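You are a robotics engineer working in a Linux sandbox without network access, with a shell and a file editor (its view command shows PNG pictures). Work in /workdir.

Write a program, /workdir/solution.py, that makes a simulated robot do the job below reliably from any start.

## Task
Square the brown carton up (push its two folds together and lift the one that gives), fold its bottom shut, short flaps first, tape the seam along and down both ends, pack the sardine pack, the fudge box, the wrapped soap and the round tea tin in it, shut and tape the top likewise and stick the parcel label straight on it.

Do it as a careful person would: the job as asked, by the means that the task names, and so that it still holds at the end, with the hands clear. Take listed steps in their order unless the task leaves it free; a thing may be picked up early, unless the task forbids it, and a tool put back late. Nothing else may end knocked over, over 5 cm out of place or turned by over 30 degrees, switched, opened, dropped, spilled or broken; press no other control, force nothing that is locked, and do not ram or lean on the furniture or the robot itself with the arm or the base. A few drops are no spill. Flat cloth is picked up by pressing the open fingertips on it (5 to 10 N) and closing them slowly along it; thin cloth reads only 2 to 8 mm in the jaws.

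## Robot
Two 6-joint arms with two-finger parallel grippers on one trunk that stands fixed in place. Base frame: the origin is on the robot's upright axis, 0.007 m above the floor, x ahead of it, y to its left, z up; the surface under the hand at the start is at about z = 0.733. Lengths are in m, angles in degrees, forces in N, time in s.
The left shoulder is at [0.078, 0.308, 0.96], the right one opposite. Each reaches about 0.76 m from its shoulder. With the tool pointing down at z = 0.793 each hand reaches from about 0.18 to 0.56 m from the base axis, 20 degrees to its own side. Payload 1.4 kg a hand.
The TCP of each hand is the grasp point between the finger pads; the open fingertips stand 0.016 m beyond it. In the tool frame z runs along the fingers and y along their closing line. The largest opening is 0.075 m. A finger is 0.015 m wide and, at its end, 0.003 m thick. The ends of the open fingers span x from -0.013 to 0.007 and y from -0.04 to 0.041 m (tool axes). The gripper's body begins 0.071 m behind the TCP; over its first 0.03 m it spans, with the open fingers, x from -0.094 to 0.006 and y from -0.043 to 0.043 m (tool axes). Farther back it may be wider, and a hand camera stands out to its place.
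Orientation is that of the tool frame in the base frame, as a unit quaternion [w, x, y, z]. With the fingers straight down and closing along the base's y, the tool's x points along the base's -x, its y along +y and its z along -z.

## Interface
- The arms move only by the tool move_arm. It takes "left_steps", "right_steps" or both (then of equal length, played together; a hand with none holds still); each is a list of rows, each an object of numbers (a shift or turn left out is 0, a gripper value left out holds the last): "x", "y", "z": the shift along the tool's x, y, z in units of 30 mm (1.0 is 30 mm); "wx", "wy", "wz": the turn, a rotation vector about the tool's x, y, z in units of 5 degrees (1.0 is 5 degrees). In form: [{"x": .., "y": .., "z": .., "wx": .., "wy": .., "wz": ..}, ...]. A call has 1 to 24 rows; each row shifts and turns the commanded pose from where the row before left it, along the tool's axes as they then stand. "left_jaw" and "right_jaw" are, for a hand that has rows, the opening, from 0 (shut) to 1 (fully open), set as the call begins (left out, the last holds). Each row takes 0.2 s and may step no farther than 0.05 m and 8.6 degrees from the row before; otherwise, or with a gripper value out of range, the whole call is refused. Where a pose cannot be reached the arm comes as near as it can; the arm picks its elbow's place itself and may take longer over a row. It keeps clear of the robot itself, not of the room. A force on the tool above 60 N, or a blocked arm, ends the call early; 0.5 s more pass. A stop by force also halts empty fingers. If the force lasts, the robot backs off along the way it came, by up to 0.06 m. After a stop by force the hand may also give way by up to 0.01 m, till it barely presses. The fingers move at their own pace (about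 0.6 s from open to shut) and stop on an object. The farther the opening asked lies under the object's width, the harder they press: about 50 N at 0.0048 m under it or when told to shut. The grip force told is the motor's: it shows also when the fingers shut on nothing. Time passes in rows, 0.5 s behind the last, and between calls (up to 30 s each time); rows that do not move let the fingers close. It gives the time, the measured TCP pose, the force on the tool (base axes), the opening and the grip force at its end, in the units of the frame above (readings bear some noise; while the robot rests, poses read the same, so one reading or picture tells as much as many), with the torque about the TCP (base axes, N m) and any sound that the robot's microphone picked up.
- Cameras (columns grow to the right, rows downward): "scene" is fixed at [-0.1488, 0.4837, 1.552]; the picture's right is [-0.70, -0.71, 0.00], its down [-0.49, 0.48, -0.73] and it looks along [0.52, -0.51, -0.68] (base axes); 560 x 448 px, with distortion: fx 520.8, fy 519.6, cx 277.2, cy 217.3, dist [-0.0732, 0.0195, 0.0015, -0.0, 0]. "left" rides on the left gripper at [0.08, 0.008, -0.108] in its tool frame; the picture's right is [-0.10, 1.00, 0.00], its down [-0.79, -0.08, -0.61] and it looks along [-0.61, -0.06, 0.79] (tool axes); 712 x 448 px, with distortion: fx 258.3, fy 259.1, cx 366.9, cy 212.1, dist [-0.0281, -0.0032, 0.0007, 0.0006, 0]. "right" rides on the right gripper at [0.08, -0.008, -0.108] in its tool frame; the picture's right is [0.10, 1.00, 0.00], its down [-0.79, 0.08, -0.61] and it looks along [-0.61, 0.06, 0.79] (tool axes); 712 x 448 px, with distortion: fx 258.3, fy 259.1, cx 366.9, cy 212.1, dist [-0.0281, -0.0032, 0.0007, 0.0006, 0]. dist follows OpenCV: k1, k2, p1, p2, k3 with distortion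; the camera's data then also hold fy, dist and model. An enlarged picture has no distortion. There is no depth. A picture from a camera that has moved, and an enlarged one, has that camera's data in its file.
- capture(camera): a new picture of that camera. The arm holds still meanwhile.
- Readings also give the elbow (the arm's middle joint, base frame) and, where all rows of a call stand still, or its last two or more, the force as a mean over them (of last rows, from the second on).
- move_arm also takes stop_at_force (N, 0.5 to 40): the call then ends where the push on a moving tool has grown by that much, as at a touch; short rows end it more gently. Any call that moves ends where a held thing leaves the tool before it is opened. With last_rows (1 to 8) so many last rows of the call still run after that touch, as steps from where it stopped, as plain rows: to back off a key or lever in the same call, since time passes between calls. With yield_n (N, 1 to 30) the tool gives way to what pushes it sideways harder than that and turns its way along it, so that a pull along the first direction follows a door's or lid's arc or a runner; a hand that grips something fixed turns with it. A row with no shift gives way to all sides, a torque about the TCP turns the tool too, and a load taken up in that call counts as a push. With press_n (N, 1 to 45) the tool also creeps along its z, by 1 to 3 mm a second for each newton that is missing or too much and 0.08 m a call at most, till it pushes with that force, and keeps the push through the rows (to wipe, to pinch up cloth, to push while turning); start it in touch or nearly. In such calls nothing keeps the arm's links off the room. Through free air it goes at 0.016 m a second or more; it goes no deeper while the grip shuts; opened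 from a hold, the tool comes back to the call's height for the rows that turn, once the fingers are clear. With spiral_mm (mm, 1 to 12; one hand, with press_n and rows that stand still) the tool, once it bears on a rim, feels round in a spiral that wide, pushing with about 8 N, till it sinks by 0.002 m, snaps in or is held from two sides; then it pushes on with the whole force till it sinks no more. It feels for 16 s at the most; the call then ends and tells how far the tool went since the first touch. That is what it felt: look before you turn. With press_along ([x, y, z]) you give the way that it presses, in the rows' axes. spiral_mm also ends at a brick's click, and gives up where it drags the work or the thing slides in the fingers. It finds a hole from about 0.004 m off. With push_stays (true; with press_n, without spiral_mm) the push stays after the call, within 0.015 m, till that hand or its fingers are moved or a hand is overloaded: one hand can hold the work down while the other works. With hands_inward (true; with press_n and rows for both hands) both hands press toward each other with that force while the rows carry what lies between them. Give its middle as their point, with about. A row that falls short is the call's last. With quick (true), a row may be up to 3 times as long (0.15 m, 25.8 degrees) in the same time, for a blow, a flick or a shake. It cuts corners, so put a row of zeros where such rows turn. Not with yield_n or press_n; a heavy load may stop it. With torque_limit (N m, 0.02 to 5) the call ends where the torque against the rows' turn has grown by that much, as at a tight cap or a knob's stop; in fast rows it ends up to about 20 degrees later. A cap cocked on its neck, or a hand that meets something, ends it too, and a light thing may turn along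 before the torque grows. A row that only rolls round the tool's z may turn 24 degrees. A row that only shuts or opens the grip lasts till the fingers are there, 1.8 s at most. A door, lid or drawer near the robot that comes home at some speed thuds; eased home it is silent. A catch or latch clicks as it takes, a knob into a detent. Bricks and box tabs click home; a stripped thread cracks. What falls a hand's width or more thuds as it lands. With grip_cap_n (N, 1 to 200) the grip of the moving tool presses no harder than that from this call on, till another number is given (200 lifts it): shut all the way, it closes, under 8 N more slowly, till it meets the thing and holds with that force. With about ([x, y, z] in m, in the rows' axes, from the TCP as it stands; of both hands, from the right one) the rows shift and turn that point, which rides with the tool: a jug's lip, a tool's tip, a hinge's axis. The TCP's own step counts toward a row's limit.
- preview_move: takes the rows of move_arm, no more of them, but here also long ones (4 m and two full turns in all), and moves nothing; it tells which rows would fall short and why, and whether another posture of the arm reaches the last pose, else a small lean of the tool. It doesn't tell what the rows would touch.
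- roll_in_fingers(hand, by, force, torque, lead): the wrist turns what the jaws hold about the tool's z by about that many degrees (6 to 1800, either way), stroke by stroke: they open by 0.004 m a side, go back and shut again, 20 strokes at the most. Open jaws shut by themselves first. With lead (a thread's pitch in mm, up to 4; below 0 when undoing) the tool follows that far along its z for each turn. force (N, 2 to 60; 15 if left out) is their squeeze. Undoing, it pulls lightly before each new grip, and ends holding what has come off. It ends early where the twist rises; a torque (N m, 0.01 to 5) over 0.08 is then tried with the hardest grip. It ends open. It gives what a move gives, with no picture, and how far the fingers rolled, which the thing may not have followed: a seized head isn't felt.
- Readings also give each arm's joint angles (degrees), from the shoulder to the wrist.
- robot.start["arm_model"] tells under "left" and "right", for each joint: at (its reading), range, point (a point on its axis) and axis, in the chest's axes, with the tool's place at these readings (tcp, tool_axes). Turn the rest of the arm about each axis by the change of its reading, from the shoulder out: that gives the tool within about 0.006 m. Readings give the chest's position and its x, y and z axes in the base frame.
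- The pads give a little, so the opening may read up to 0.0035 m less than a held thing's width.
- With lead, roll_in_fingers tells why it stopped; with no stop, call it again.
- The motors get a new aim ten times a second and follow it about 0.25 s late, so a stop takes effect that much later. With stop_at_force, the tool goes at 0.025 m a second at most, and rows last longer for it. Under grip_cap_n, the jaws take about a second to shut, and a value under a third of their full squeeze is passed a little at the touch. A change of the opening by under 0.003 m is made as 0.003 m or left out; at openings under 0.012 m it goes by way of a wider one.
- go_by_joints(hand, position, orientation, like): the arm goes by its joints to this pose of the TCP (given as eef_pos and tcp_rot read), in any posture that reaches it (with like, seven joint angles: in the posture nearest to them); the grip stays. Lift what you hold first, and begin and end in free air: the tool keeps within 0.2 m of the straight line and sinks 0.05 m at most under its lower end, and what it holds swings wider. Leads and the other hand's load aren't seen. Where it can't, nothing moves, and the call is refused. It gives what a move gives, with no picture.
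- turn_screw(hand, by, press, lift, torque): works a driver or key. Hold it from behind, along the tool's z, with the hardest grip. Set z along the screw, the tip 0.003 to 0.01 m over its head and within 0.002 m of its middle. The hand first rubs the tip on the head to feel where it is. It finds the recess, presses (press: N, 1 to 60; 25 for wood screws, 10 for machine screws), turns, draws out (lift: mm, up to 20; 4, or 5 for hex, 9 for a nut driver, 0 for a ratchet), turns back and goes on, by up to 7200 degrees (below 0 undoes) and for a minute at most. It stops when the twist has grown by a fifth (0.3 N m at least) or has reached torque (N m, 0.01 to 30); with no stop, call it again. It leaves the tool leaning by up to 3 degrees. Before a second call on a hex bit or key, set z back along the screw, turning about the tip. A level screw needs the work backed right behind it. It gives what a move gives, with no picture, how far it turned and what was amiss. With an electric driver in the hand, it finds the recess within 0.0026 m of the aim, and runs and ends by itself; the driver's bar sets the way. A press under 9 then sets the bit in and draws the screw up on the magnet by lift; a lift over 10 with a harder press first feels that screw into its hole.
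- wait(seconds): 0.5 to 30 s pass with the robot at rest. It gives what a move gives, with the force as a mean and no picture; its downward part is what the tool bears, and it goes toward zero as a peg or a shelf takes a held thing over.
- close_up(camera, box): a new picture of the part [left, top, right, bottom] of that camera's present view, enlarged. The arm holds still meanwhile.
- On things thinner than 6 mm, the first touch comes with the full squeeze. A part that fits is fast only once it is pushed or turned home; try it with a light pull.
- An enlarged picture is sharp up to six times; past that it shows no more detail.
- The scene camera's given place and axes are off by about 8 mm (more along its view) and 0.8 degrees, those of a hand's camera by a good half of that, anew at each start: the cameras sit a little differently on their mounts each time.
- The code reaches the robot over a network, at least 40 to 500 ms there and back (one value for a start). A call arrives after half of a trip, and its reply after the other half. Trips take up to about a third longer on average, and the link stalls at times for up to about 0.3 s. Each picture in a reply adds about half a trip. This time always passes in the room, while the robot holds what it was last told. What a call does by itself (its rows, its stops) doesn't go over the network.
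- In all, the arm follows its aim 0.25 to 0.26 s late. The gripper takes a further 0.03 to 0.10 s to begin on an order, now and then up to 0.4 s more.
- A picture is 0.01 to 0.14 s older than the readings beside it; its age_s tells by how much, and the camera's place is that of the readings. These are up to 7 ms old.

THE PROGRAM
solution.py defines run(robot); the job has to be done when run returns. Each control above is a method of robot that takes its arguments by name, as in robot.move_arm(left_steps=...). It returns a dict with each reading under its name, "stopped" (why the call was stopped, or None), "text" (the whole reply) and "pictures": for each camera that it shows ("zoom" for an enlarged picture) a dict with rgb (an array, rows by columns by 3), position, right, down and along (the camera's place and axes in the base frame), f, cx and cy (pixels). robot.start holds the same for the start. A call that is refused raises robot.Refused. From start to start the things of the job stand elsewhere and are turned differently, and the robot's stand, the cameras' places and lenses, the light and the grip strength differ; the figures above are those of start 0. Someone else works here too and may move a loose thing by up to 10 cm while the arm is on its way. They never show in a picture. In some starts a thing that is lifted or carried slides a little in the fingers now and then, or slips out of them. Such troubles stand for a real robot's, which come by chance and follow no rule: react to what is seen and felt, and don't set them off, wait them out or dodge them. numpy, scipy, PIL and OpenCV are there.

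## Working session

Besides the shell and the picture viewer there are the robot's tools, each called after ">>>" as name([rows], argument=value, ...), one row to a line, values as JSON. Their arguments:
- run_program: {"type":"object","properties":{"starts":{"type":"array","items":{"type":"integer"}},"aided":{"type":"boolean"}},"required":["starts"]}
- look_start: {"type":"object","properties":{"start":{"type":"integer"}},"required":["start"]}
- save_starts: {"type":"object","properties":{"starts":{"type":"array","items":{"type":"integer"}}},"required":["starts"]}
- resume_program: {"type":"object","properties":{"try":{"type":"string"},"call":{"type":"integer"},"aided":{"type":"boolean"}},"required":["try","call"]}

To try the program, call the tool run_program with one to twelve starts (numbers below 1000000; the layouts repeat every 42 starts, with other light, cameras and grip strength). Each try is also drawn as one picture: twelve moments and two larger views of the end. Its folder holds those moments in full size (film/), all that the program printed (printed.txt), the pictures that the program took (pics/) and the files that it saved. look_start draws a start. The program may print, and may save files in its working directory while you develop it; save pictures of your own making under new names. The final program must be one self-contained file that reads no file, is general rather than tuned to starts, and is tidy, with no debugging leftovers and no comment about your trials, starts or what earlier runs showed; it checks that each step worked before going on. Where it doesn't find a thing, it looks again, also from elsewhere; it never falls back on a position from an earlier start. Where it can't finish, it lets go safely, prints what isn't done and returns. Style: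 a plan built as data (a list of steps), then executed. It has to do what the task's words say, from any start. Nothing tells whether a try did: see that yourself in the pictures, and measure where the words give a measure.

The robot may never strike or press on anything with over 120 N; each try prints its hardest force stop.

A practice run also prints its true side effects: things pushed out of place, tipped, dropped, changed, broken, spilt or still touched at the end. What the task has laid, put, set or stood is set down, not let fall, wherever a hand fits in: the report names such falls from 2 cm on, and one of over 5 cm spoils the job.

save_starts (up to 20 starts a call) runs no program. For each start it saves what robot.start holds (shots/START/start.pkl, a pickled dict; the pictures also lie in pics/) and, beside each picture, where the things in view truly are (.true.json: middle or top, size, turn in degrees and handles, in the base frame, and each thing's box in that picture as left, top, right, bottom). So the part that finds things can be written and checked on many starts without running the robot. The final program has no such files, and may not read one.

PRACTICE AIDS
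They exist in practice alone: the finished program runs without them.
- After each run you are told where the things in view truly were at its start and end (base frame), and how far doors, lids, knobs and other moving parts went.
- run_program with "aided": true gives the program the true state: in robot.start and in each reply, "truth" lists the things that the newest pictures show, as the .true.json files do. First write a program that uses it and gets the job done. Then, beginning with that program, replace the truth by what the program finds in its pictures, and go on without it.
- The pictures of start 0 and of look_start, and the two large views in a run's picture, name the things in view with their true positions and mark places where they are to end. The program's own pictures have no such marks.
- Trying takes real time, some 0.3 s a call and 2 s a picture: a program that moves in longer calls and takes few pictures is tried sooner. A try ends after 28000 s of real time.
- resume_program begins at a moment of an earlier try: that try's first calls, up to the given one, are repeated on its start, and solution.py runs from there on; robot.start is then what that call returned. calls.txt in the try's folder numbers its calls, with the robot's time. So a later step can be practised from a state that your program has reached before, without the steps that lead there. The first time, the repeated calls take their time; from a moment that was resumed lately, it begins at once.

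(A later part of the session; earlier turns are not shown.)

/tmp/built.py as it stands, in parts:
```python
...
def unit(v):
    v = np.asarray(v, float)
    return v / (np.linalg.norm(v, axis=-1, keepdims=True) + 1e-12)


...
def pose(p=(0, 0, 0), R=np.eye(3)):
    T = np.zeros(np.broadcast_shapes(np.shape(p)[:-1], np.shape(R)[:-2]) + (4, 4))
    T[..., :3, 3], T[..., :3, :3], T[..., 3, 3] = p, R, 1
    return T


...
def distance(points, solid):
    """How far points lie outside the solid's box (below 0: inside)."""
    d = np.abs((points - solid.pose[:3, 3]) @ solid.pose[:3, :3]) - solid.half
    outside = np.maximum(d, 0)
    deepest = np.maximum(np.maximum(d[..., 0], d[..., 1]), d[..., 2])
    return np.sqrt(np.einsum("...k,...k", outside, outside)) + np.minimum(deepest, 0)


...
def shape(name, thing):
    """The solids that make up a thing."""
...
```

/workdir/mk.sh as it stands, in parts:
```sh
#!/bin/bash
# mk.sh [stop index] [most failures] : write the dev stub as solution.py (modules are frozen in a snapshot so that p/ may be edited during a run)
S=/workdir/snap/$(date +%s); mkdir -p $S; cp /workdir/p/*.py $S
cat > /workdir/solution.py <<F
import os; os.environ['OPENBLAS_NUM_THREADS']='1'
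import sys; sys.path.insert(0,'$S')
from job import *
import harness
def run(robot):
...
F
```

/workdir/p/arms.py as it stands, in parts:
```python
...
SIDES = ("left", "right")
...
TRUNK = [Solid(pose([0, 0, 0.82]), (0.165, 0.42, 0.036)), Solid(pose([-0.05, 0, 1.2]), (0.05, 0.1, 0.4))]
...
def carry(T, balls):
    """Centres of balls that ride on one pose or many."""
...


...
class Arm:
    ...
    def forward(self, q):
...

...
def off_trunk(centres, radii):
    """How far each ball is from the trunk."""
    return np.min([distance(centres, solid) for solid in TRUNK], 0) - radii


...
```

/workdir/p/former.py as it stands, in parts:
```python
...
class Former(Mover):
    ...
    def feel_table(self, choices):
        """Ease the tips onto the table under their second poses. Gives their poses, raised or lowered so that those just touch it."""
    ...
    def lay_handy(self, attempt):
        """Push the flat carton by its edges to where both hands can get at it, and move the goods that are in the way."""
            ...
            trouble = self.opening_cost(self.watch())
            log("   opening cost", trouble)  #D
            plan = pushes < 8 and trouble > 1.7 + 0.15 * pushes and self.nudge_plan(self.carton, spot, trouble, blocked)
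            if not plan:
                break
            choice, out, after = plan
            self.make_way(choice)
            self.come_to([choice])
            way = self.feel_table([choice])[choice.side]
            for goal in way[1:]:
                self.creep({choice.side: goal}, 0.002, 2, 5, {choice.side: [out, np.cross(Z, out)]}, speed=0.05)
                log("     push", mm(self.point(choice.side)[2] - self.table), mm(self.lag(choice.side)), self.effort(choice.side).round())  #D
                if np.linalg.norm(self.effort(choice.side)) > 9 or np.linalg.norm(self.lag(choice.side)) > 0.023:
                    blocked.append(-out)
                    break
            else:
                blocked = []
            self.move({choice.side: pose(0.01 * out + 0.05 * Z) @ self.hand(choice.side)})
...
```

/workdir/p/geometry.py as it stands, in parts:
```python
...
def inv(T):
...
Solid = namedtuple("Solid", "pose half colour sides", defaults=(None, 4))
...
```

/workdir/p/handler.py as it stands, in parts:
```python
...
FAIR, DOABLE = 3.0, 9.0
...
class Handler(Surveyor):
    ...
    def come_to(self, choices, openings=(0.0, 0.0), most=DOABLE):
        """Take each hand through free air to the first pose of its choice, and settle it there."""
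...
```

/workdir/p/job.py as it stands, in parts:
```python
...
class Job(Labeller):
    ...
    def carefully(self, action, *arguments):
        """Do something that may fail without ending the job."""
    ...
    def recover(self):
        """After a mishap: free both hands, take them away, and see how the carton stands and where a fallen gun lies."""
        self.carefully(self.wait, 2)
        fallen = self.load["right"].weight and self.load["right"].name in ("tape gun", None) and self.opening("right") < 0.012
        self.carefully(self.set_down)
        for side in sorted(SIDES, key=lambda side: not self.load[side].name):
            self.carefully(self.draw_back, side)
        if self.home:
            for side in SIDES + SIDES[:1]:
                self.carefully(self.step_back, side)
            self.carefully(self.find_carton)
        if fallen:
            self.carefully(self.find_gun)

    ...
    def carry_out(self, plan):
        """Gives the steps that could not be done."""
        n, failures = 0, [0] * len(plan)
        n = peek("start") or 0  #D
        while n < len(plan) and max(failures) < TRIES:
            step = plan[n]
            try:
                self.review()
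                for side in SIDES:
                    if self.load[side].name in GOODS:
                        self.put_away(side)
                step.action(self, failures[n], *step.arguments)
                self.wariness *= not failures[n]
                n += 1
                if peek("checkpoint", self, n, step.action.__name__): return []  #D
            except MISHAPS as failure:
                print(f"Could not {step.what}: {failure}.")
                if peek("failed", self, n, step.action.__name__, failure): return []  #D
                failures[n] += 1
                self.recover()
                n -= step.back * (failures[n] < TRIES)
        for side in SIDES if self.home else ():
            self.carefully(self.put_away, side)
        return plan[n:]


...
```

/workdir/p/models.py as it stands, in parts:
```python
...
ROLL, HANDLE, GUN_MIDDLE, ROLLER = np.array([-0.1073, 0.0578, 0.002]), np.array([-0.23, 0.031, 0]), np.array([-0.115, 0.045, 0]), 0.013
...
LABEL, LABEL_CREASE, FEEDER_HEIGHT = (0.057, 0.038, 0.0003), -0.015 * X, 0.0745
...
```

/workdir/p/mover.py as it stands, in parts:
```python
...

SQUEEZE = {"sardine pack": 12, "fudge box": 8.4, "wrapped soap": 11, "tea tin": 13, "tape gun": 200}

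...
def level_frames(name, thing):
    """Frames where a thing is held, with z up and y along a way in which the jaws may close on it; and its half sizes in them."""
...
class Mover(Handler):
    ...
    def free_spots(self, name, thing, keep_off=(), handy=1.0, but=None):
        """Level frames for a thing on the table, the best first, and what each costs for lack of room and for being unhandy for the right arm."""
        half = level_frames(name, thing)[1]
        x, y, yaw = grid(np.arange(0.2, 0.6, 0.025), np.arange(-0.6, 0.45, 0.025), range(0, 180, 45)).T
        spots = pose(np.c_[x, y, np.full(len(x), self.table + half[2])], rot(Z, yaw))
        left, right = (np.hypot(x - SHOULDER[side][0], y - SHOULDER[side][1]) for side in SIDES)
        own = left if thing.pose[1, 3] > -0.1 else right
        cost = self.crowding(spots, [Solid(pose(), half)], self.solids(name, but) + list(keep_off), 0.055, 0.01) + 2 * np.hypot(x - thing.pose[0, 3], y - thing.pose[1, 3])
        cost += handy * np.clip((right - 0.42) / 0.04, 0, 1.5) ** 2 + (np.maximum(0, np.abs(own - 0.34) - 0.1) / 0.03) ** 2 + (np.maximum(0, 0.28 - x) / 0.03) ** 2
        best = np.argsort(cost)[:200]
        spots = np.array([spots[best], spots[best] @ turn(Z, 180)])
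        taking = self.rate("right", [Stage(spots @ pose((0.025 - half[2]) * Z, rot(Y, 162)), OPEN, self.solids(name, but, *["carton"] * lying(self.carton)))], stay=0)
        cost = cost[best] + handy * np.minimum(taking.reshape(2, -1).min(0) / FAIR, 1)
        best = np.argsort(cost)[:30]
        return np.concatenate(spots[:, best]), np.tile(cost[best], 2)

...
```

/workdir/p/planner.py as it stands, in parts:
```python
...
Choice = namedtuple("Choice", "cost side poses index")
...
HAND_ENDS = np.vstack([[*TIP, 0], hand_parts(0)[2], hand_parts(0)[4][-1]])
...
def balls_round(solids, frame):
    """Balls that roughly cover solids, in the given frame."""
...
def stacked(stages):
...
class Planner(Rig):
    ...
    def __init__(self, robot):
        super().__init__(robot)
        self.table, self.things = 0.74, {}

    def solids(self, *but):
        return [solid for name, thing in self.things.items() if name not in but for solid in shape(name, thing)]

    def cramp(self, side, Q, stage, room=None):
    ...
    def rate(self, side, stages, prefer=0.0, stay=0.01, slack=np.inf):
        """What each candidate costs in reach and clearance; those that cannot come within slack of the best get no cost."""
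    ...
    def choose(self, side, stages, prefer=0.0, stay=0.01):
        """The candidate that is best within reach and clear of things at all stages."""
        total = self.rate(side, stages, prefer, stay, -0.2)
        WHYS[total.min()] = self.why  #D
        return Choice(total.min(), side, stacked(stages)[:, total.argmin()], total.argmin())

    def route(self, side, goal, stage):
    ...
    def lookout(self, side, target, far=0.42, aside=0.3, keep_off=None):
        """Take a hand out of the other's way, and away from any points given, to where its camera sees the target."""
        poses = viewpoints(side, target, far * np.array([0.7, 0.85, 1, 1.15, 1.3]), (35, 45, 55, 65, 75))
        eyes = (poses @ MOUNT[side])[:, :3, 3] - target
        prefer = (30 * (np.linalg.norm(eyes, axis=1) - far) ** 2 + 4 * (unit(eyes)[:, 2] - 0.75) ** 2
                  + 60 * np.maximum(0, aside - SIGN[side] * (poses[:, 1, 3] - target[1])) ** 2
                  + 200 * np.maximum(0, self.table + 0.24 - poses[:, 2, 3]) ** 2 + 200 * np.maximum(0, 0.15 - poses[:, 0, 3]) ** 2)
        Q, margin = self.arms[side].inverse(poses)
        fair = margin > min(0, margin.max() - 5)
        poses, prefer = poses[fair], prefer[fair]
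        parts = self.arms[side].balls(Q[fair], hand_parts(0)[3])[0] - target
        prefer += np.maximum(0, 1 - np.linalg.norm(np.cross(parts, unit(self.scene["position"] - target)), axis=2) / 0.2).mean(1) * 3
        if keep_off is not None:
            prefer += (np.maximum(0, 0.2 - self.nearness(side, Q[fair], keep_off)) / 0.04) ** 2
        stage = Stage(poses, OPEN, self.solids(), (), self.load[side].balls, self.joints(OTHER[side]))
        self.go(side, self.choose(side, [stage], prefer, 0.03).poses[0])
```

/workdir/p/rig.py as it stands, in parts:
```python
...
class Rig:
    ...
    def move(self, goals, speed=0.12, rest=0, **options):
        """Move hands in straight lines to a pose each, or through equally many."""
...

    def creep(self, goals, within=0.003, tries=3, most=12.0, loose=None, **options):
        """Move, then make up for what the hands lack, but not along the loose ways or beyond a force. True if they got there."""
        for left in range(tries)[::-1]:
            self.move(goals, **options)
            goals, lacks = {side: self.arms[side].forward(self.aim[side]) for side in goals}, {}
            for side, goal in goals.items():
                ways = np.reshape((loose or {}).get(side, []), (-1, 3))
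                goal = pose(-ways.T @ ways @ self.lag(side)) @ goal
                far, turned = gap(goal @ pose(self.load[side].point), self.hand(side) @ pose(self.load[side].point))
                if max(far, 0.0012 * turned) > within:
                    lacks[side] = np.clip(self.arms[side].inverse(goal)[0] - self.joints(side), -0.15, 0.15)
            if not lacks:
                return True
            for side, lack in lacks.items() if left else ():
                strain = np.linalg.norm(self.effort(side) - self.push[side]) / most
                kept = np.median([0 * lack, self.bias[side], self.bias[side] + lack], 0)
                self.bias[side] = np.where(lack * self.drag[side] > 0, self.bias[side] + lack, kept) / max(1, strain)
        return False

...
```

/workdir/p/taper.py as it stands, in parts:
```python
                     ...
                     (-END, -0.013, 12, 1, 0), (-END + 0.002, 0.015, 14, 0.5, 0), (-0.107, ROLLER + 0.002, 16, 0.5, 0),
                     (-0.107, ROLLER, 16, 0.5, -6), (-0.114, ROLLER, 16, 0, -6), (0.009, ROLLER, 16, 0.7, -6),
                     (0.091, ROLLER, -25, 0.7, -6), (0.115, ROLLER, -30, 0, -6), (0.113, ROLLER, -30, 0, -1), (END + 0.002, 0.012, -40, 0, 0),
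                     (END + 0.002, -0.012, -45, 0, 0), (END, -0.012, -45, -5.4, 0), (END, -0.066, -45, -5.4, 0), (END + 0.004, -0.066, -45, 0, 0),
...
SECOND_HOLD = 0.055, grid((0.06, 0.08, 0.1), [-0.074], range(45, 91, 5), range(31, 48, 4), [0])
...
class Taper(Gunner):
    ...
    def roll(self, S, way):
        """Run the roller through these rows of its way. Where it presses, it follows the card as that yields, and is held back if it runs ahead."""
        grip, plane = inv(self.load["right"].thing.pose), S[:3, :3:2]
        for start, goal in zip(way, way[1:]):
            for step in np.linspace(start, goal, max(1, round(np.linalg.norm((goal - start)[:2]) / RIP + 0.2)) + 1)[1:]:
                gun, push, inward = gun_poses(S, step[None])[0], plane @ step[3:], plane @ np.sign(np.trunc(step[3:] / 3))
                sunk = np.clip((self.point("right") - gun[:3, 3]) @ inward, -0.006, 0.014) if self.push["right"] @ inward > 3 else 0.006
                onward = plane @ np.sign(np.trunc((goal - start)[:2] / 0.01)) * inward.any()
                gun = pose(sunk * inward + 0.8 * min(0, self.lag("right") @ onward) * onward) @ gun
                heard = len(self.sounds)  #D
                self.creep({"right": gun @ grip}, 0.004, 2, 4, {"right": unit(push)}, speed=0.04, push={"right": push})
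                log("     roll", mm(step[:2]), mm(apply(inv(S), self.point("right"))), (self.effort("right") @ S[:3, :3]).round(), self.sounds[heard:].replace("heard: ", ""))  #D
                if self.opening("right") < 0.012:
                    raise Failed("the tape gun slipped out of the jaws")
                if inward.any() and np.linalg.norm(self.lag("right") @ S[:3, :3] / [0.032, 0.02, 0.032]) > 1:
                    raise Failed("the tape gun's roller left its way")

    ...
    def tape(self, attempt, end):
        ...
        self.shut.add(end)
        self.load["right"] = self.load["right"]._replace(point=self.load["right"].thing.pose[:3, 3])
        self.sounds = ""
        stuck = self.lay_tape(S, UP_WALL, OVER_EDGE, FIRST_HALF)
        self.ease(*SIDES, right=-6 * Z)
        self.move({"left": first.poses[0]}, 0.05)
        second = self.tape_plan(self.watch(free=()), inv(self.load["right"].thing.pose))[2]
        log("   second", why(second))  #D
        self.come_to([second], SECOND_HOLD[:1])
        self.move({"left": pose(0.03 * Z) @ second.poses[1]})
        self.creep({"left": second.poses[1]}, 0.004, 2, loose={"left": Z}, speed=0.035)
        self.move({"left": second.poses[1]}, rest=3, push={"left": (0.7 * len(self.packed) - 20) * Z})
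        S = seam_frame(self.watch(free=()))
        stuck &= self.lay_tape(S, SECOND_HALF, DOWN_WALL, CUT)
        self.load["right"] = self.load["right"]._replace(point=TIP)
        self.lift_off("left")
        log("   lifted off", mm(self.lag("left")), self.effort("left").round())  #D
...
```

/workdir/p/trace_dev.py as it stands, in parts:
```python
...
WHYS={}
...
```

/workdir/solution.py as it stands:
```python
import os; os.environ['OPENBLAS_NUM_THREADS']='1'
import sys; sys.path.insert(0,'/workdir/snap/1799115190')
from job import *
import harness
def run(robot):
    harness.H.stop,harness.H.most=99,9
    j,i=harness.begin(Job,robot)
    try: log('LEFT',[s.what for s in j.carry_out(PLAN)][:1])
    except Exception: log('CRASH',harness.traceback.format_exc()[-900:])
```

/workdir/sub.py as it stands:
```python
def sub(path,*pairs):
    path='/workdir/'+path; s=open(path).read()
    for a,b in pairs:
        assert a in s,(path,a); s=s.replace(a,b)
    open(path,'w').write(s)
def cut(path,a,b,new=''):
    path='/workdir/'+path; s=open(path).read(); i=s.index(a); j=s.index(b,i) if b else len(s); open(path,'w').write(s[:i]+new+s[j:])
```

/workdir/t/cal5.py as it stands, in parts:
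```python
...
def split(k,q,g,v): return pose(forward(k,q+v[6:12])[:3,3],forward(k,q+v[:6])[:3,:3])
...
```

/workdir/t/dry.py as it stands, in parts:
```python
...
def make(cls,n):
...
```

```bash
cd /workdir; cat > e1.py <<'E'
from sub import *
sub('p/planner.py',
('''        return [solid for name, thing in self.things.items() if name not in but for solid in shape(name, thing)]
''','''        """The things' solids. The room under the label's free end counts as one, so that no way leads through the label."""
        things = {name: thing for name, thing in self.things.items() if name not in but}
        shelter = [Solid(things["feeder"].pose @ pose(-0.037 * Z), (*LABEL[:2], 0.036))] if "feeder" in things else []
        return [solid for name, thing in things.items() for solid in shape(name, thing)] + shelter
'''),
('''        self.table, self.things = 0.74, {}
''','''        self.table, self.things, self.mishaps = 0.74, {}, []
'''),
('''        """The candidate that is best within reach and clear of things at all stages."""
        total = self.rate(side, stages, prefer, stay, -0.2)
        WHYS[total.min()] = self.why  #D
        return Choice(total.min(), side, stacked(stages)[:, total.argmin()], total.argmin())
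''','''        """The candidate that is best within reach and clear of things at all stages; rather not one that passes where the step has gone wrong before."""
        poses = stacked(stages)
        shunned = sum((np.exp(-(((poses - hands[side]) / [0.5, 0.5, 0.5, 0.04]) ** 2).sum((2, 3)).min(0)) for hands in self.mishaps), np.zeros(poses.shape[1]))
        total = self.rate(side, stages, prefer + shunned, stay, -0.2)
        n = total.argmin()
        WHYS[total[n] - shunned[n]] = self.why  #D
        return Choice(total[n] - shunned[n], side, poses[:, n], n)
'''),
('''200 * np.maximum(0, 0.15 - poses[:, 0, 3]) ** 2)
''','''200 * np.maximum(0, 0.15 - poses[:, 0, 3]) ** 2
                  + (np.maximum(0, 0.05 - off_trunk(carry(poses, HAND_ENDS), 0.016).min(1)) / 0.02) ** 2)
'''))
sub('p/arms.py',('''    """How far each ball is from the trunk."""
    return np.min([distance(centres, solid) for solid in TRUNK], 0) - radii
''','''    """How far each ball is from the trunk. The robot gives its fingers a wider berth."""
    return np.min([distance(centres, solid) for solid in TRUNK], 0) - radii - 0.007 * (radii < 0.015)
'''))
sub('p/job.py',('''        self.carefully(self.wait, 2)
''','''        self.mishaps.append({side: self.arms[side].forward(self.aim[side]) for side in SIDES})
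        self.carefully(self.wait, 2)
'''),
('''                self.wariness *= not failures[n]
''','''                if failures[n]:
                    self.wariness, self.mishaps = 0.0, []
'''))
sub('p/mover.py',('"sardine pack": 12,','"sardine pack": 9.2,'),
('list(keep_off), 0.055, 0.01)','list(keep_off), 0.055, 0.002)'))
sub('p/former.py',('''            way = self.feel_table([choice])[choice.side]
''','''            way = pose(0.001 * Z) @ self.feel_table([choice])[choice.side]
            self.move({choice.side: pose(0.008 * Z) @ way[1]}, 0.05)
'''))
sub('p/rig.py',('most=12.0, loose=None, **options):','most=12.0, loose=None, share=1.0, **options):'),
('"""Move, then make up for what the hands lack, but','"""Move, then make up for a share of what the hands lack, but'),
('lacks[side] = np.clip(','lacks[side] = share * np.clip('))
sub('p/taper.py',('(-0.114, ROLLER, 16, 0, -6)','(-0.112, ROLLER, 16, 0, -6)'),('(0.115, ROLLER, -30, 0, -6), (0.113, ROLLER','(0.113, ROLLER, -30, 0, -6), (0.112, ROLLER'),
('''and is held back if it runs ahead."""''','''and is held back if it runs ahead.

        It inches up to the seam's ends, so as not to shoot over them."""'''),
('''                self.creep({"right": gun @ grip}, 0.004, 2, 4, {"right": unit(push)}, speed=0.04, push={"right": push})
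''','''                tries, share = (5, 0.35) if inward[2] < -0.5 and abs(step[0]) > 0.11 else (2, 1.0)
                self.creep({"right": gun @ grip}, 0.004, tries, 4, {"right": unit(push)}, share, speed=0.04, push={"right": push})
'''),
('self.come_to([second], SECOND_HOLD[:1])','self.come_to([second], SECOND_HOLD[:1], 2 * DOABLE)'))
E
PYTHONPATH=. python3 e1.py; cat p/packer.py; cat > t/ga.py <<'E'
from dry import *
from job import *
import harness
for n in map(int,sys.argv[1:]):
    j=make(Job,n); out=[]
    def aside(name,keep_off=(),handy=1.0):
        spots,costs=j.free_spots(name,j.things[name],keep_off,handy)
        F=level_frames(name,j.things[name])[0][0]; j.things[name]=j.things[name]._replace(pose=spots[0]@inv(F)@j.things[name].pose)
        b=balls_round(shape(name,j.things[name]),pose()); near=min((distance(b[:,:3],s)-b[:,3]).min() for s in j.solids(name)); nz=min((distance(b[:,:3],s)-b[:,3]).min() for s in keep_off)
        ins=cv2.pointPolygonTest(j.free.astype(np.float32),tuple(map(float,spots[0][:2,3])),True)
        out.append(f"{name.split()[0][:4]}({1000*spots[0][0,3]:.0f},{1000*spots[0][1,3]:.0f}) c{costs[0]:.0f} g{1000*near:.0f} z{1000*nz:.0f} i{1000*ins:.0f}")
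    j.shift_aside=aside; j.nudge_plan=lambda *a: None
    j.lay_handy(0); print('L',n,' | '.join(out),flush=True)
E
cd t; (OPENBLAS_NUM_THREADS=1 python3 ga.py $(seq 0 20) > a.txt 2>&1 &  OPENBLAS_NUM_THREADS=1 python3 ga.py $(seq 21 41) > b.txt 2>&1; wait); grep -h "^L\|Error" a.txt b.txt
```

```text
from taper import *

# ---------------------------------------------------------------- packing

# How high the floor inside the carton lies. Where the goods go, in their order: how far towards an end, and how far away from the robot.
FLOOR, BERTHS = 0.0075, ((0.057, 0.044), (0.057, 0.046), (0.052, -0.016), (0.022, -0.016))

# The tint that the card gives to the light in there.
LIGHT_INSIDE = np.float32([0.08, 0.13])


class Packer(Taper):
    """Lays the goods side by side in the carton."""

    def watch_packed(self, free=SIDES):
        """Look at the carton. What is packed has gone with it."""
        carton = self.watch(free=free)
        self.things.update({name: thing._replace(pose=carton.pose @ thing.pose) for name, thing in self.packed.items()})
        return carton

    def look_inside(self, name):
        """Look down into the carton: note where the packed goods lie by now, and the named one if it shows there."""
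        floor = ground(self.carton.pose, self.table + FLOOR)
        poses = viewpoints("right", floor[:3, 3], (0.36, 0.4), (80, 88))
        self.go("right", self.choose("right", [Stage(poses, OPEN, self.solids(), other=self.joints("left"))], stay=0.3).poses[0], OPEN)
        views, area = self.look(["right"]), np.repeat(floor[:2, 3], 2) + [-0.12, 0.12, -0.12, 0.12]
        views[0].tones[..., :2] -= LIGHT_INSIDE
        for good in {*self.packed, name}:
            ways = [way._replace(form=self.things[good].form) for way in stances(good, self.table + FLOOR)]
            seen = search(good, views, ways, area, shape("carton", self.carton), lift=0.003, form=[0.02])
            peek("seen", self, good, views, seen)  #D
            if seen.score > SEEN and (np.abs(apply(inv(floor), seen.thing.pose[:3, 3])[:2]) < [LENGTH / 2, WIDTH / 2]).all():
                self.note_packed(good, seen.thing)

    def note_packed(self, name, thing):
        self.things[name], self.packed[name] = thing, thing._replace(pose=inv(self.carton.pose) @ thing.pose)

    def packing(self, name, half):
        """The errand of laying a good with these half sizes at the next berth, or else where there is room, or else on another good."""
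        along, across = BERTHS[len(self.packed)]
        floor = ground(self.carton.pose, self.table + FLOOR) @ turn(Z, 180 * (self.carton.pose[0, 1] < 0))
        others = moved(inv(floor), [shape(other, self.things[other])[0] for other in self.packed])
        spots = grid(np.linspace(-0.063, 0.063, 19), (-0.023, -0.017, -0.011, 0.01, 0.028, 0.039, 0.045), [0])
        spots = np.vstack([spots] + [other.pose[:3, 3] * [1, 1, 2] for other in others])
        costs = np.minimum(((np.abs(spots[:, 0]) - along) / 0.016) ** 2 + ((spots[:, 1] - across) / 0.007) ** 2, 2.5) + 2 * (spots[:, 2] > 0)
        rim = corners([Solid(pose(0.01 * Z), half * [1, 1, 0], None, GOODS[name][2])])
        reach = spots[:, None] + np.vstack([rim, rim * [0.5, 1, 1] * (half[0] > 0.03), rim * [1, 0, 1], grid([0], (-1, 0, 1), [1]) * [0, half[1] + 0.004, 0.01]])
        for other in others:
            costs += (spots[:, 2] == 0) * 4 * np.maximum(0, 1 - distance(reach, other).min(1) / 0.007) ** 2
        lean = 8 + 270 * spots[:, 1]
        goals = floor @ pose(spots + np.outer(half[2] + half[1] * np.radians(lean), Z), rot(X, lean))[costs < costs.min() + 2]
        fence = [Solid(plate.pose @ pose(0.03 * Y), plate.half + 0.03 * Y) for hinge, plate in carton_plates(self.carton).items() if "bottom" not in hinge]
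        fence += [other._replace(half=other.half - 0.011) for other in moved(floor, others)]
        return Errand(name, *grips_on(half), np.r_[goals, goals @ turn(Z, 180)], np.tile(costs[costs < costs.min() + 2] - costs.min(), 2), HEIGHT + FLAP + 0.025, fence)

    def bring_near(self, name):
        """Set a good where the right hand can take it. If other goods fill that part of the table, one of them is moved first."""
        thing = self.things[name]
        offers = [(costs[0] + 6 * (other != name), spots[0], other) for other in GOODS if other not in self.packed
                  for spots, costs in [self.free_spots(name, thing, (), 5, other)]]
        spot, other = cheapest(offers)[1:]
        log("   offers", [(o[2], o[0]) for o in offers])  #D
        if other != name:
            self.shift_aside(other, [Solid(spot, level_frames(name, thing)[1])])
        self.shift_aside(name, handy=5)

    def pack(self, attempt, name):
        """Lay a good in the carton. One that is out of the right hand's reach is first brought nearer."""
        self.watch_packed()
        if attempt:
            self.look_inside(name)
        if name in self.packed:
            return self.forget_packed()
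        self.review()
        if attempt:
            self.things[name] = self.hunt(name)
        errand = self.packing(name, level_frames(name, self.things[name])[1])
        cost = self.pick_plan("right", errand)[0]
        log("   pack", name, cost)  #D
        if cost > FAIR:
            self.bring_near(name)
        self.take(errand, ["right"])
        half = level_frames(name, self.load["right"].thing._replace(pose=self.load["right"].grip @ self.load["right"].thing.pose))[1]
        for _ in range(3):
            carton, choice = self.carton, self.put_plan("right", self.packing(name, half))
            self.make_way(choice)
            self.come_to([choice], [None])
            self.check_held("right")
            if gap(self.watch_packed(free=()).pose, carton.pose)[0] < 0.01:
                break
        self.put("right", self.packing(name, half))
        self.note_packed(name, self.things[name])
        self.look_inside(name)
        self.forget_packed()

    def forget_packed(self):
        self.things = {name: thing for name, thing in self.things.items() if name not in self.packed}
L 0 fudg(250,0) c3 g24 z28 i33 | tea(325,50) c2 g27 z25 i110
L 1 wrap(325,50) c2 g31 z56 i43 | tea(275,-25) c2 g46 z30 i11
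L 2 fudg(275,25) c3 g24 z45 i13 | wrap(450,125) c7 g16 z117 i31
L 3 fudg(425,25) c5 g20 z19 i121 | wrap(275,25) c1 g67 z35 i23
L 4 wrap(375,125) c3 g48 z48 i129
L 5 fudg(375,50) c2 g81 z40 i11 | wrap(450,75) c5 g24 z39 i80 | tea(525,125) c9 g32 z52 i45
L 6 wrap(425,75) c3 g46 z42 i127
L 7 fudg(350,25) c3 g20 z25 i31 | wrap(450,25) c14 g11 z7 i100 | tea(250,-475) c3 g27 z49 i33
L 8 fudg(300,75) c1 g55 z42 i66 | tea(225,-25) c8 g39 z21 i10
L 9 
L 10 tea(275,0) c2 g30 z30 i29
L 11 
L 12 fudg(275,0) c2 g30 z22 i12
L 13 tea(425,75) c3 g41 z62 i121 | sard(425,200) c4 g41 z42 i36 | fudg(300,50) c0 g73 z45 i17 | wrap(350,150) c5 g19 z38 i15 | tea(525,150) c7 g39 z54 i40
L 14 
L 15 tea(275,100) c2 g40 z152 i9
L 16 fudg(350,50) c2 g86 z33 i20 | tea(375,150) c5 g30 z89 i10
L 17 fudg(350,25) c2 g23 z22 i125
L 18 
L 19 fudg(250,-25) c11 g34 z8 i12 | tea(275,175) c8 g55 z21 i5
L 20 fudg(300,225) c5 g28 z26 i105 | tea(450,75) c3 g49 z49 i119
L 21 fudg(225,0) c6 g33 z29 i54 | tea(325,0) c11 g12 z16 i122
L 22 
L 23 tea(275,75) c2 g39 z51 i30
L 24 fudg(325,0) c3 g18 z24 i39 | wrap(450,-75) c2 g58 z34 i66 | tea(450,25) c9 g39 z90 i18
L 25 fudg(425,25) c14 g2 z5 i66 | wrap(525,0) c19 g25 z26 i43 | tea(300,-500) c1 g66 z74 i8
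L 26 fudg(350,25) c1 g65 z33 i37
L 27 fudg(275,100) c2 g43 z39 i57
L 28 
L 29 
L 30 fudg(325,25) c1 g41 z35 i58 | wrap(425,100) c3 g38 z69 i77 | tea(500,150) c7 g34 z149 i5
L 31 
L 32 
L 33 fudg(325,50) c1 g44 z59 i32 | tea(300,-25) c10 g33 z12 i14
L 34 fudg(350,50) c1 g47 z48 i35 | tea(450,50) c4 g36 z39 i89
L 35 wrap(400,75) c5 g23 z70 i26 | tea(375,0) c2 g35 z29 i11
L 36 
L 37 tea(300,100) c4 g26 z113 i20
L 38 fudg(425,75) c3 g40 z54 i59 | tea(525,125) c10 g28 z129 i61
L 39 tea(400,75) c2 g58 z66 i152
L 40 fudg(300,25) c1 g44 z39 i28 | wrap(225,-50) c11 g15 z28 i14 | tea(500,-500) c8 g26 z39 i95
L 41 
```

```bash
cd /workdir; cat > e1.py <<'E'
from sub import *
sub('p/mover.py',('''        left, right = (np.hypot(x - SHOULDER[side][0], y - SHOULDER[side][1]) for side in SIDES)
        own = left if thing.pose[1, 3] > -0.1 else right
''','''        reach = {side: np.linalg.norm((np.r_[spots, [thing.pose]][:, :3, 3] - SHOULDER[side])[:, :2], axis=1) for side in SIDES}
        own, other = ((np.maximum(0, np.abs(reach[side] - 0.34) - 0.1) / 0.03) ** 2 for side in (SIDES if thing.pose[1, 3] > -0.1 else SIDES[::-1]))
'''),
('''        cost += handy * np.clip((right - 0.42) / 0.04, 0, 1.5) ** 2 + (np.maximum(0, np.abs(own - 0.34) - 0.1) / 0.03) ** 2 + (np.maximum(0, 0.28 - x) / 0.03) ** 2
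''','''        cost += (handy * np.clip((reach["right"] - 0.42) / 0.04, 0, 1.5) ** 2 + np.minimum(own, other + other[-1] + 5))[:-1] + (np.maximum(0, 0.28 - x) / 0.03) ** 2
'''))
E
PYTHONPATH=. python3 e1.py; cd t; (OPENBLAS_NUM_THREADS=1 python3 ga.py 7 19 21 24 25 33 38 40 > a.txt 2>&1 &  OPENBLAS_NUM_THREADS=1 python3 smoke.py > b.txt 2>&1; wait); grep -h "^L\|Error" a.txt; tail -32 b.txt | cut -c1-200; cd ..; for r in 108 109 127; do rm -rf runs/${r}_start*/pics runs/${r}_start*/shot*.pkl runs/${r}_start*/o*.jpg; done; rm -rf runs/128_start*/pics;  find runs -type f | wc -l; ./mk.sh 99 8
```

```text
L 7 fudg(350,25) c3 g20 z25 i31 | wrap(250,-475) c12 g24 z35 i33 | tea(225,-600) c5 g35 z89 i21
L 19 fudg(300,-500) c9 g56 z97 i62 | tea(250,-25) c3 g46 z35 i12
L 21 fudg(225,0) c6 g33 z29 i54 | tea(325,0) c11 g12 z16 i122
L 24 fudg(325,0) c3 g18 z24 i39 | wrap(450,-75) c2 g58 z34 i66 | tea(450,25) c9 g39 z90 i18
L 25 fudg(300,-525) c6 g57 z69 i9 | wrap(450,50) c6 g20 z18 i32 | tea(350,-450) c10 g19 z17 i56
L 33 fudg(325,50) c1 g44 z59 i32 | tea(300,-25) c10 g33 z12 i14
L 38 fudg(425,75) c3 g40 z54 i59 | tea(275,-550) c9 g35 z24 i14
L 40 fudg(300,25) c1 g44 z39 i28 | wrap(225,-50) c11 g15 z28 i14 | tea(500,-500) c8 g26 z39 i95
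clear_fold ok; lay_handy ok; open_up: the left hand lacks reach or room; square ok; crease_short ok; set_handy ok; fold_short ok; fold_long ok; set_for_taping ok; tape: the tape did not stick all alon
 pack CRASH ['pack:93', 'look_inside:27'] 'NoneType' object is not subscriptable
; take_label: the jaws shut on something thicker than the label; 
 lay_label CRASH ['lay_label:91', 'label_way:16'] 'NoneType' object has no attribute 'pose'
; 
 press_label CRASH ['press_label:124', 'refit:103', 'fit:165'] object of type 'NoneType' has no len()
; the jaws missed the tape gun; the jaws missed the tape gun; the jaws missed the tape gun; haul ok
10840
```

```bash
cd /workdir/t; cat smoke.py | head -30; cat nd.py
```

```text
"""dry run of every step with a fake robot: shows Python errors before a real run"""
from dry import *
from job import *
import trace_dev,traceback
trace_dev.hooks['log']=lambda s:None
def carton(j,x,y,yaw,roll,c,top,bot): j.things['carton']=resting(Thing(pose([x,y,0],rot(Z,yaw)@rot(X,roll)),np.array([c,*top,*bot],float)),j.table)
O,S,C=[0]*4,[90,0,90,0],[90]*4
STATE={'open_up':(.44,-.16,80,90,2,O,O),'square':(.38,-.16,100,180,70,O,O),'crease_short':(.38,-.16,100,180,90,O,O),'fold_short':(.38,-.16,100,180,90,O,[31,0,31,0]),
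 'fold_long':(.38,-.16,105,180,90,O,S),'set_for_taping':(.38,-.16,105,180,90,O,[90,45,90,45]),'tape':(.4,-.2,128,180,90,O,[90,45,90,45]),'return_gun':None,
 'turn_over':(.4,-.2,128,180,90,O,C),'pack':(.38,-.2,100,0,90,O,C),'set_handy':(.42,-.25,80,0,90,O,C),'take_label':(.4,-.2,128,0,90,C,C),'lay_label':None,'press_label':None,'haul':(.4,-.2,128,0,90,C,C)}
j=make(Job,3); out=[]; done=set()
def haul(j,a):
    for s in GUN_STANCES:
        j.things['tape gun']=Thing(pose([.5,-.55,0],rot(Z,150))@gun_stance(j.table,*s))
        try: j.haul_gun(j.home["tape gun"].pose)
        except Failed as e: out.append(str(e))
for step in PLAN[1:]+[Step('',haul)]:
    n=step.action.__name__
    if n in done or sys.argv[1:] and n not in sys.argv[1:]: continue
    done.add(n)
    if STATE.get(n): j.load={s:Load() for s in SIDES}; j.things=dict(j.home,**j.things); carton(j,*STATE[n]); j.carefully(j.step_back)
    try: step.action(j,0,*step.arguments); out.append(n+' ok')
    except Failed as e: out.append(f'{n}: {e}')
    except Exception as e: out.append(f"\n {n} CRASH {[f'{f.name}:{f.lineno}' for f in traceback.extract_tb(e.__traceback__)[1:]]} {e}\n")
print('; '.join(out))
from dry import *
from job import *
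import trace_dev,sys
L=[]; trace_dev.hooks.update(log=lambda s:L.append(s))
def parts(j,c):
    l,r=j.fold_pushes(c,(FLAT,25,60,88),GOODS); h=j.straddle(c,(25,60,100),but=GOODS)
    s=j.stand_plan(bent(c,{"corner":94}),j.arms["right"].inverse(h.poses[-1])[0],but=GOODS,most=10)[1]
    return [round(float(x),1) for x in (overhung(ground(c.pose,0)@SLAB_MIDDLE),l.cost,r.cost,h.cost,s.cost)],[WHYS[x.cost][2:] for x in (l,r,h,s) if x.cost>3]
def slab(c): G=ground(c.pose,0)@SLAB_MIDDLE; return '%d %d %d'%(*mm(G[:2,3]),heading(G[:3,0]))
if __name__=='__main__':
  I=[]
  for n in map(int,sys.argv[2:]):
    t=time.process_time(); j=make(Job,n); L.clear(); trail=[]
    w=j.watch
    def watch(*a,**k): c=w(*a,**k); trail.append(c); return c
    j.watch=watch; j.effort=lambda s:np.zeros(3)
    for attempt in range(3):
        try: j.clear_fold(attempt); j.lay_handy(attempt)
        except Failed as e: L.append('FAILED %s'%e); j.load={s:Load() for s in SIDES}; j.find_carton=lambda:j.carton; j.recover(); continue
        if j.opening_cost(j.carton)<6: break
    print(n,[slab(c) for c in trail],*parts(j,j.carton),'with goods',[round(c.cost,1) for c in j.fold_pushes(j.carton,(FLAT,25,60,88))],[l.strip() for l in L if 'spot' in l or 'put ' in l or 'route' in l][:12],'moved',sum('put ' in l for l in L),[l for l in L if 'FAILED' in l],'cpu',round(time.process_time()-t),flush=True)
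    I.append(topview(j.things,[Solid(ground(c.pose,0)@SLAB_MIDDLE,SLAB,(200,200,255)) for c in trail[:-1]],str(n),300))
  sheet(I,3,out='/workdir/v/%s.png'%sys.argv[1])
```

```bash
cd /workdir/t; sed "s/lambda s:None/print/" smoke.py > q2.py; OPENBLAS_NUM_THREADS=1 python3 q2.py lay_handy open_up 2>&1 | grep -v "down\|lifted\|gripped" | cut -c1-250 | tail -12
```

```text
   opening cost 2.17
   nudge [4.16] -1.75 right 0.0485 [381 -255] 77
   table felt (([-0 0 0] [0 0 -4]))
     push 2 [-0 0 -0] [0 -0 -0]
     push 2 [-0 0 -0] [-0 0 0]
     push 2 [0 -0 0] [-0 -0 0]
     push 2 [-0 0 0] [-0 -0 -0]
     push 2 [0 -0 0] [0 -0 -0]
     push 2 [-0 0 0] [-0 -0 0]
   opening cost 1.44
   folds ((left 8.5 margin 29 lack [0 0.7 1.2 1.2 1.2 1.2 1.2 1.3 1.2 1.2 0] q [-29 53 -16 36 -10 -76]) (r 0.4))
lay_handy ok; open_up: the left hand lacks reach or room
```

```bash
cd /workdir/t; (OPENBLAS_NUM_THREADS=1 nice -n 19 python3 nd.py a $(seq 0 41) > nd_all.txt 2>&1 &) ; sleep 1; cat ../solution.py
```

```text
import os; os.environ['OPENBLAS_NUM_THREADS']='1'
import sys; sys.path.insert(0,'/workdir/snap/1799122662')
from job import *
import harness
def run(robot):
    harness.H.stop,harness.H.most=99,8
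    j,i=harness.begin(Job,robot)
    try: log('LEFT',[s.what for s in j.carry_out(PLAN)][:1])
    except Exception: log('CRASH',harness.traceback.format_exc()[-900:])
```

>>> run_program(starts=[108,110,151,42,44,46,47,48,49,50,55,61], aided=true)

```text
start 108: the program ran to its end; ended at 2301 s after 1275 calls; force stops 0; side effects: gift carton back bottom is still touched; gift carton front bottom is still touched; gift gun is still touched; picture: runs/129_start108/film.png
truly, at the start (base frame, m): brown carton middle [0.293, -0.375, 0.737], turned -125.0 degrees; sardine pack middle [0.378, 0.081, 0.748], turned 76.0 degrees; brown carton inside top [0.257, -0.35, 0.824], turned -125.0 degrees; fudge box middle [0.251, -0.143, 0.752], turned -20.0 degrees; wrapped soap middle [0.444, -0.119, 0.748], turned -28.0 degrees; round tea tin middle [0.348, -0.191, 0.756], turned -135.0 degrees; parcel label middle [0.517, -0.227, 0.81], turned -134.0 degrees; brown carton left wall middle [0.313, -0.346, 0.744], turned to 2.0 degrees (shut 90.0, open 0.0); brown carton left bottom flap middle [0.239, -0.295, 0.744], turned to 0.0 degrees (shut 90.0, open 0.0); brown carton front bottom flap middle [0.216, -0.322, 0.737], turned to 0.0 degrees (shut 90.0, open 0.0); brown carton left top flap middle [0.387, -0.398, 0.744], turned to 0.0 degrees (shut 90.0, open 0.0); brown carton front top flap middle [0.371, -0.429, 0.737], turned to 0.0 degrees (shut 90.0, open 0.0); brown carton back wall middle [0.197, -0.515, 0.747], turned to 178.0 degrees (shut 90.0, open 0.0); brown carton back bottom flap middle [0.12, -0.462, 0.747], turned to 0.0 degrees (shut 90.0, open 0.0); brown carton back top flap middle [0.274, -0.568, 0.747], turned to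 0.0 degrees (shut 90.0, open 0.0); brown carton right wall middle [0.177, -0.544, 0.74], turned to 2.0 degrees (shut 90.0, open 0.0)
truly, at the end (base frame, m): brown carton middle [0.287, -0.317, 0.872], turned -58.0 degrees; brown carton inside top [0.36, -0.271, 0.916], turned -58.0 degrees; parcel label middle [0.517, -0.227, 0.81], turned -134.0 degrees; brown carton left bottom flap middle [0.318, -0.203, 0.919], turned to 90.0 degrees (shut 90.0, open 0.0); brown carton left wall middle [0.295, -0.167, 0.872], turned to 90.2 degrees (shut 90.0, open 0.0); blue tape gun middle [0.496, -0.483, 1.024], turned 120.0 degrees; brown carton back bottom flap middle [0.397, -0.247, 0.922], turned to 90.2 degrees (shut 90.0, open 0.0); brown carton front bottom flap middle [0.323, -0.294, 0.922], turned to 90.2 degrees (shut 90.0, open 0.0); brown carton back wall middle [0.433, -0.224, 0.872], turned to 89.8 degrees (shut 90.0, open 0.0); brown carton left top flap middle [0.296, -0.167, 0.782], turned to 0.5 degrees (shut 90.0, open 0.0); brown carton right bottom flap middle [0.402, -0.337, 0.919], turned to 90.0 degrees (shut 90.0, open 0.0); brown carton back top flap middle [0.433, -0.224, 0.778], turned to 0.2 degrees (shut 90.0, open 0.0); brown carton front top flap middle [0.288, -0.316, 0.778], turned to 1.9 degrees (shut 90.0, open 0.0); brown carton right wall middle [0.425, -0.373, 0.872], turned to 90.2 degrees (shut 90.0, open 0.0); brown carton right top flap middle [0.424, -0.373, 0.782], turned to 0.4 degrees (shut 90.0, open 0.0); label feeder middle [0.536, -0.245, 0.773], turned -134.0 degrees
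truly, parts that move: brown carton left wall turns from 90 (shut) to 0 (open) degrees: 2 at the start, 2 to 135 on the way, 90.2 at the end; brown carton left bottom flap turns from 90 (shut) to 0 (open) degrees: 0 at the start, -0.8 to 140.5 on the way, 90 at the end; brown carton front bottom flap turns from 90 (shut) to 0 (open) degrees: 0 at the start, -2 to 90.3 on the way, 90.2 at the end; brown carton left top flap turns from 90 (shut) to 0 (open) degrees: 0 at the start, -0.2 to 5.3 on the way, 0.5 at the end; brown carton front top flap turns from 90 (shut) to 0 (open) degrees: 0 at the start, 0 to 2 on the way, 1.9 at the end; brown carton back wall turns from 90 (shut) to 0 (open) degrees: 178 at the start, 45 to 178 on the way, 89.8 at the end; brown carton back bottom flap turns from 90 (shut) to 0 (open) degrees: 0 at the start, -7 to 90.3 on the way, 90.2 at the end; brown carton back top flap turns from 90 (shut) to 0 (open) degrees: 0 at the start, -1.2 to 1.7 on the way, 0.2 at the end
Could not open the carton and stand it up: the right hand lacks reach or room.
Could not lay the tape gun clear of the flat carton: stopped in row 3 (right hand): the held thing left the tool; the commanded pose is now the measured one.
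Could not open the carton and stand it up: a pose was out of reach.
Could not tape the bottom: stopped in row 7 (right hand): the held thing left the tool; the commanded pose is now the measured one.
Could not tape the bottom: the tape gun's roller left its way.
Could not tape the bottom: stopped in row 7 (right hand): the held thing left the tool; the commanded pose is now the measured one.
Could not tape the bottom: the left hand lacks reach or room.
Could not tape the bottom: the long flaps did not go down.

start 110: the program ran to its end; ended at 2754 s after 1585 calls; force stops 0; side effects: none; picture: runs/129_start110/film.png
truly, at the start (base frame, m): brown carton middle [0.482, -0.251, 0.742], turned -47.0 degrees; sardine pack middle [0.361, 0.168, 0.753], turned 54.0 degrees; brown carton inside top [0.449, -0.282, 0.828], turned -47.0 degrees; fudge box middle [0.425, -0.029, 0.759], turned 170.0 degrees; wrapped soap middle [0.506, 0.107, 0.754], turned -136.0 degrees; round tea tin middle [0.507, 0.245, 0.759], turned 35.0 degrees; parcel label middle [0.624, 0.083, 0.815], turned -113.0 degrees; brown carton left bottom flap middle [0.392, -0.287, 0.749], turned to 0.0 degrees (shut 90.0, open 0.0); brown carton left wall middle [0.458, -0.226, 0.749], turned to 2.0 degrees (shut 90.0, open 0.0); brown carton front bottom flap middle [0.413, -0.315, 0.742], turned to 0.1 degrees (shut 90.0, open 0.0); brown carton left top flap middle [0.524, -0.164, 0.749], turned to 0.0 degrees (shut 90.0, open 0.0); brown carton front top flap middle [0.551, -0.187, 0.742], turned to 0.0 degrees (shut 90.0, open 0.0); brown carton back bottom flap middle [0.529, -0.44, 0.751], turned to 0.0 degrees (shut 90.0, open 0.0); brown carton back wall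 middle [0.598, -0.376, 0.751], turned to 178.0 degrees (shut 90.0, open 0.0); brown carton right bottom flap middle [0.556, -0.463, 0.745], turned to 0.0 degrees (shut 90.0, open 0.0); brown carton back top flap middle [0.666, -0.312, 0.751], turned to -0.0 degrees (shut 90.0, open 0.0)
truly, at the end (base frame, m): brown carton middle [0.503, -0.148, 0.792], turned -51.0 degrees; parcel label middle [0.441, -0.2, 0.845], turned -141.0 degrees; brown carton back top flap middle [0.401, -0.229, 0.843], turned to 90.2 degrees (shut 90.0, open 0.0); brown carton back wall middle [0.367, -0.256, 0.792], turned to 90.0 degrees (shut 90.0, open 0.0); brown carton right top flap middle [0.484, -0.264, 0.839], turned to 90.0 degrees (shut 90.0, open 0.0); brown carton left top flap middle [0.386, -0.141, 0.839], turned to 90.0 degrees (shut 90.0, open 0.0); brown carton back bottom flap middle [0.401, -0.229, 0.742], turned to 90.0 degrees (shut 90.0, open 0.0); brown carton left wall middle [0.359, -0.107, 0.792], turned to 90.0 degrees (shut 90.0, open 0.0); brown carton front top flap middle [0.469, -0.175, 0.843], turned to 90.2 degrees (shut 90.0, open 0.0); brown carton right wall middle [0.511, -0.297, 0.792], turned to 90.0 degrees (shut 90.0, open 0.0); label feeder middle [0.648, 0.073, 0.777], turned -113.0 degrees; blue tape gun middle [0.508, -0.626, 0.769], turned -3.0 degrees
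truly, parts that move: brown carton left bottom flap turns from 90 (shut) to 0 (open) degrees: 0 at the start, -1.3 to 140.6 on the way, 89.7 at the end; brown carton left wall turns from 90 (shut) to 0 (open) degrees: 2 at the start, 2 to 135 on the way, 90 at the end; brown carton front bottom flap turns from 90 (shut) to 0 (open) degrees: 0.1 at the start, -0.2 to 90.3 on the way, 90 at the end; brown carton left top flap turns from 90 (shut) to 0 (open) degrees: 0 at the start, 0 to 121.7 on the way, 90 at the end; brown carton front top flap turns from 90 (shut) to 0 (open) degrees: 0 at the start, -3.2 to 90.3 on the way, 90.2 at the end; brown carton back bottom flap turns from 90 (shut) to 0 (open) degrees: 0 at the start, -7.6 to 90.3 on the way, 90 at the end; brown carton back wall turns from 90 (shut) to 0 (open) degrees: 178 at the start, 45 to 178 on the way, 90 at the end; brown carton right bottom flap turns from 90 (shut) to 0 (open) degrees: 0 at the start, -0.1 to 129.5 on the way, 89.7 at the end

start 151: the program did not end by itself; ended at 312 s after 182 calls; force stops 0; side effects: gift carton right is still touched; gift carton right bottom is still touched; gift carton left is still touched; picture: runs/129_start151/film.png
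truly, at the start (base frame, m): brown carton middle [0.534, -0.347, 0.737], turned -94.0 degrees; sardine pack middle [0.37, 0.06, 0.75], turned 55.0 degrees; brown carton inside top [0.489, -0.344, 0.824], turned -94.0 degrees; fudge box middle [0.4, -0.096, 0.755], turned 102.0 degrees; wrapped soap middle [0.509, 0.004, 0.749], turned 175.0 degrees; round tea tin middle [0.513, -0.162, 0.754], turned -92.0 degrees; parcel label middle [0.621, -0.076, 0.81], turned -113.0 degrees; brown carton front bottom flap middle [0.44, -0.34, 0.737], turned to 0.0 degrees (shut 90.0, open 0.0); brown carton back bottom flap middle [0.428, -0.51, 0.747], turned to 0.0 degrees (shut 90.0, open 0.0); brown carton left bottom flap middle [0.446, -0.306, 0.744], turned to 0.0 degrees (shut 90.0, open 0.0); brown carton back wall middle [0.522, -0.516, 0.747], turned to 178.0 degrees (shut 90.0, open 0.0); brown carton left wall middle [0.536, -0.312, 0.744], turned to 2.0 degrees (shut 90.0, open 0.0); brown carton front top flap middle [0.627, -0.353, 0.737], turned to 0.0 degrees (shut 90.0, open 0.0); brown carton left top flap middle [0.626, -0.318, 0.744], turned to 0.0 degrees (shut 90.0, open 0.0); brown carton back top flap middle [0.615, -0.523, 0.747], turned to 0.0 degrees (shut 90.0, open 0.0)
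truly, at the end (base frame, m): brown carton middle [0.536, -0.324, 0.738], turned -94.0 degrees; sardine pack middle [0.37, 0.06, 0.75], turned 55.0 degrees; brown carton inside top [0.491, -0.321, 0.824], turned -94.0 degrees; fudge box middle [0.298, -0.523, 0.755], turned -90.0 degrees; wrapped soap middle [0.466, 0.052, 0.749], turned 135.0 degrees; round tea tin middle [0.352, -0.445, 0.754], turned -12.0 degrees; parcel label middle [0.621, -0.076, 0.81], turned -113.0 degrees; brown carton left wall middle [0.542, -0.236, 0.819], turned to 67.5 degrees (shut 90.0, open 0.0); brown carton left bottom flap middle [0.453, -0.229, 0.819], turned to 0.0 degrees (shut 90.0, open 0.0); brown carton right bottom flap middle [0.434, -0.472, 0.817], turned to 0.1 degrees (shut 90.0, open 0.0); brown carton right wall middle [0.524, -0.479, 0.817], turned to 67.5 degrees (shut 90.0, open 0.0); brown carton back bottom flap middle [0.437, -0.383, 0.898], turned to 0.0 degrees (shut 90.0, open 0.0); brown carton back wall middle [0.531, -0.39, 0.898], turned to 112.5 degrees (shut 90.0, open 0.0); brown carton front bottom flap middle [0.442, -0.317, 0.738], turned to 0.0 degrees (shut 90.0, open 0.0); brown carton left top flap middle [0.632, -0.243, 0.819], turned to 0.0 degrees (shut 90.0, open 0.0); label feeder middle [0.645, -0.086, 0.773], turned -113.0 degrees
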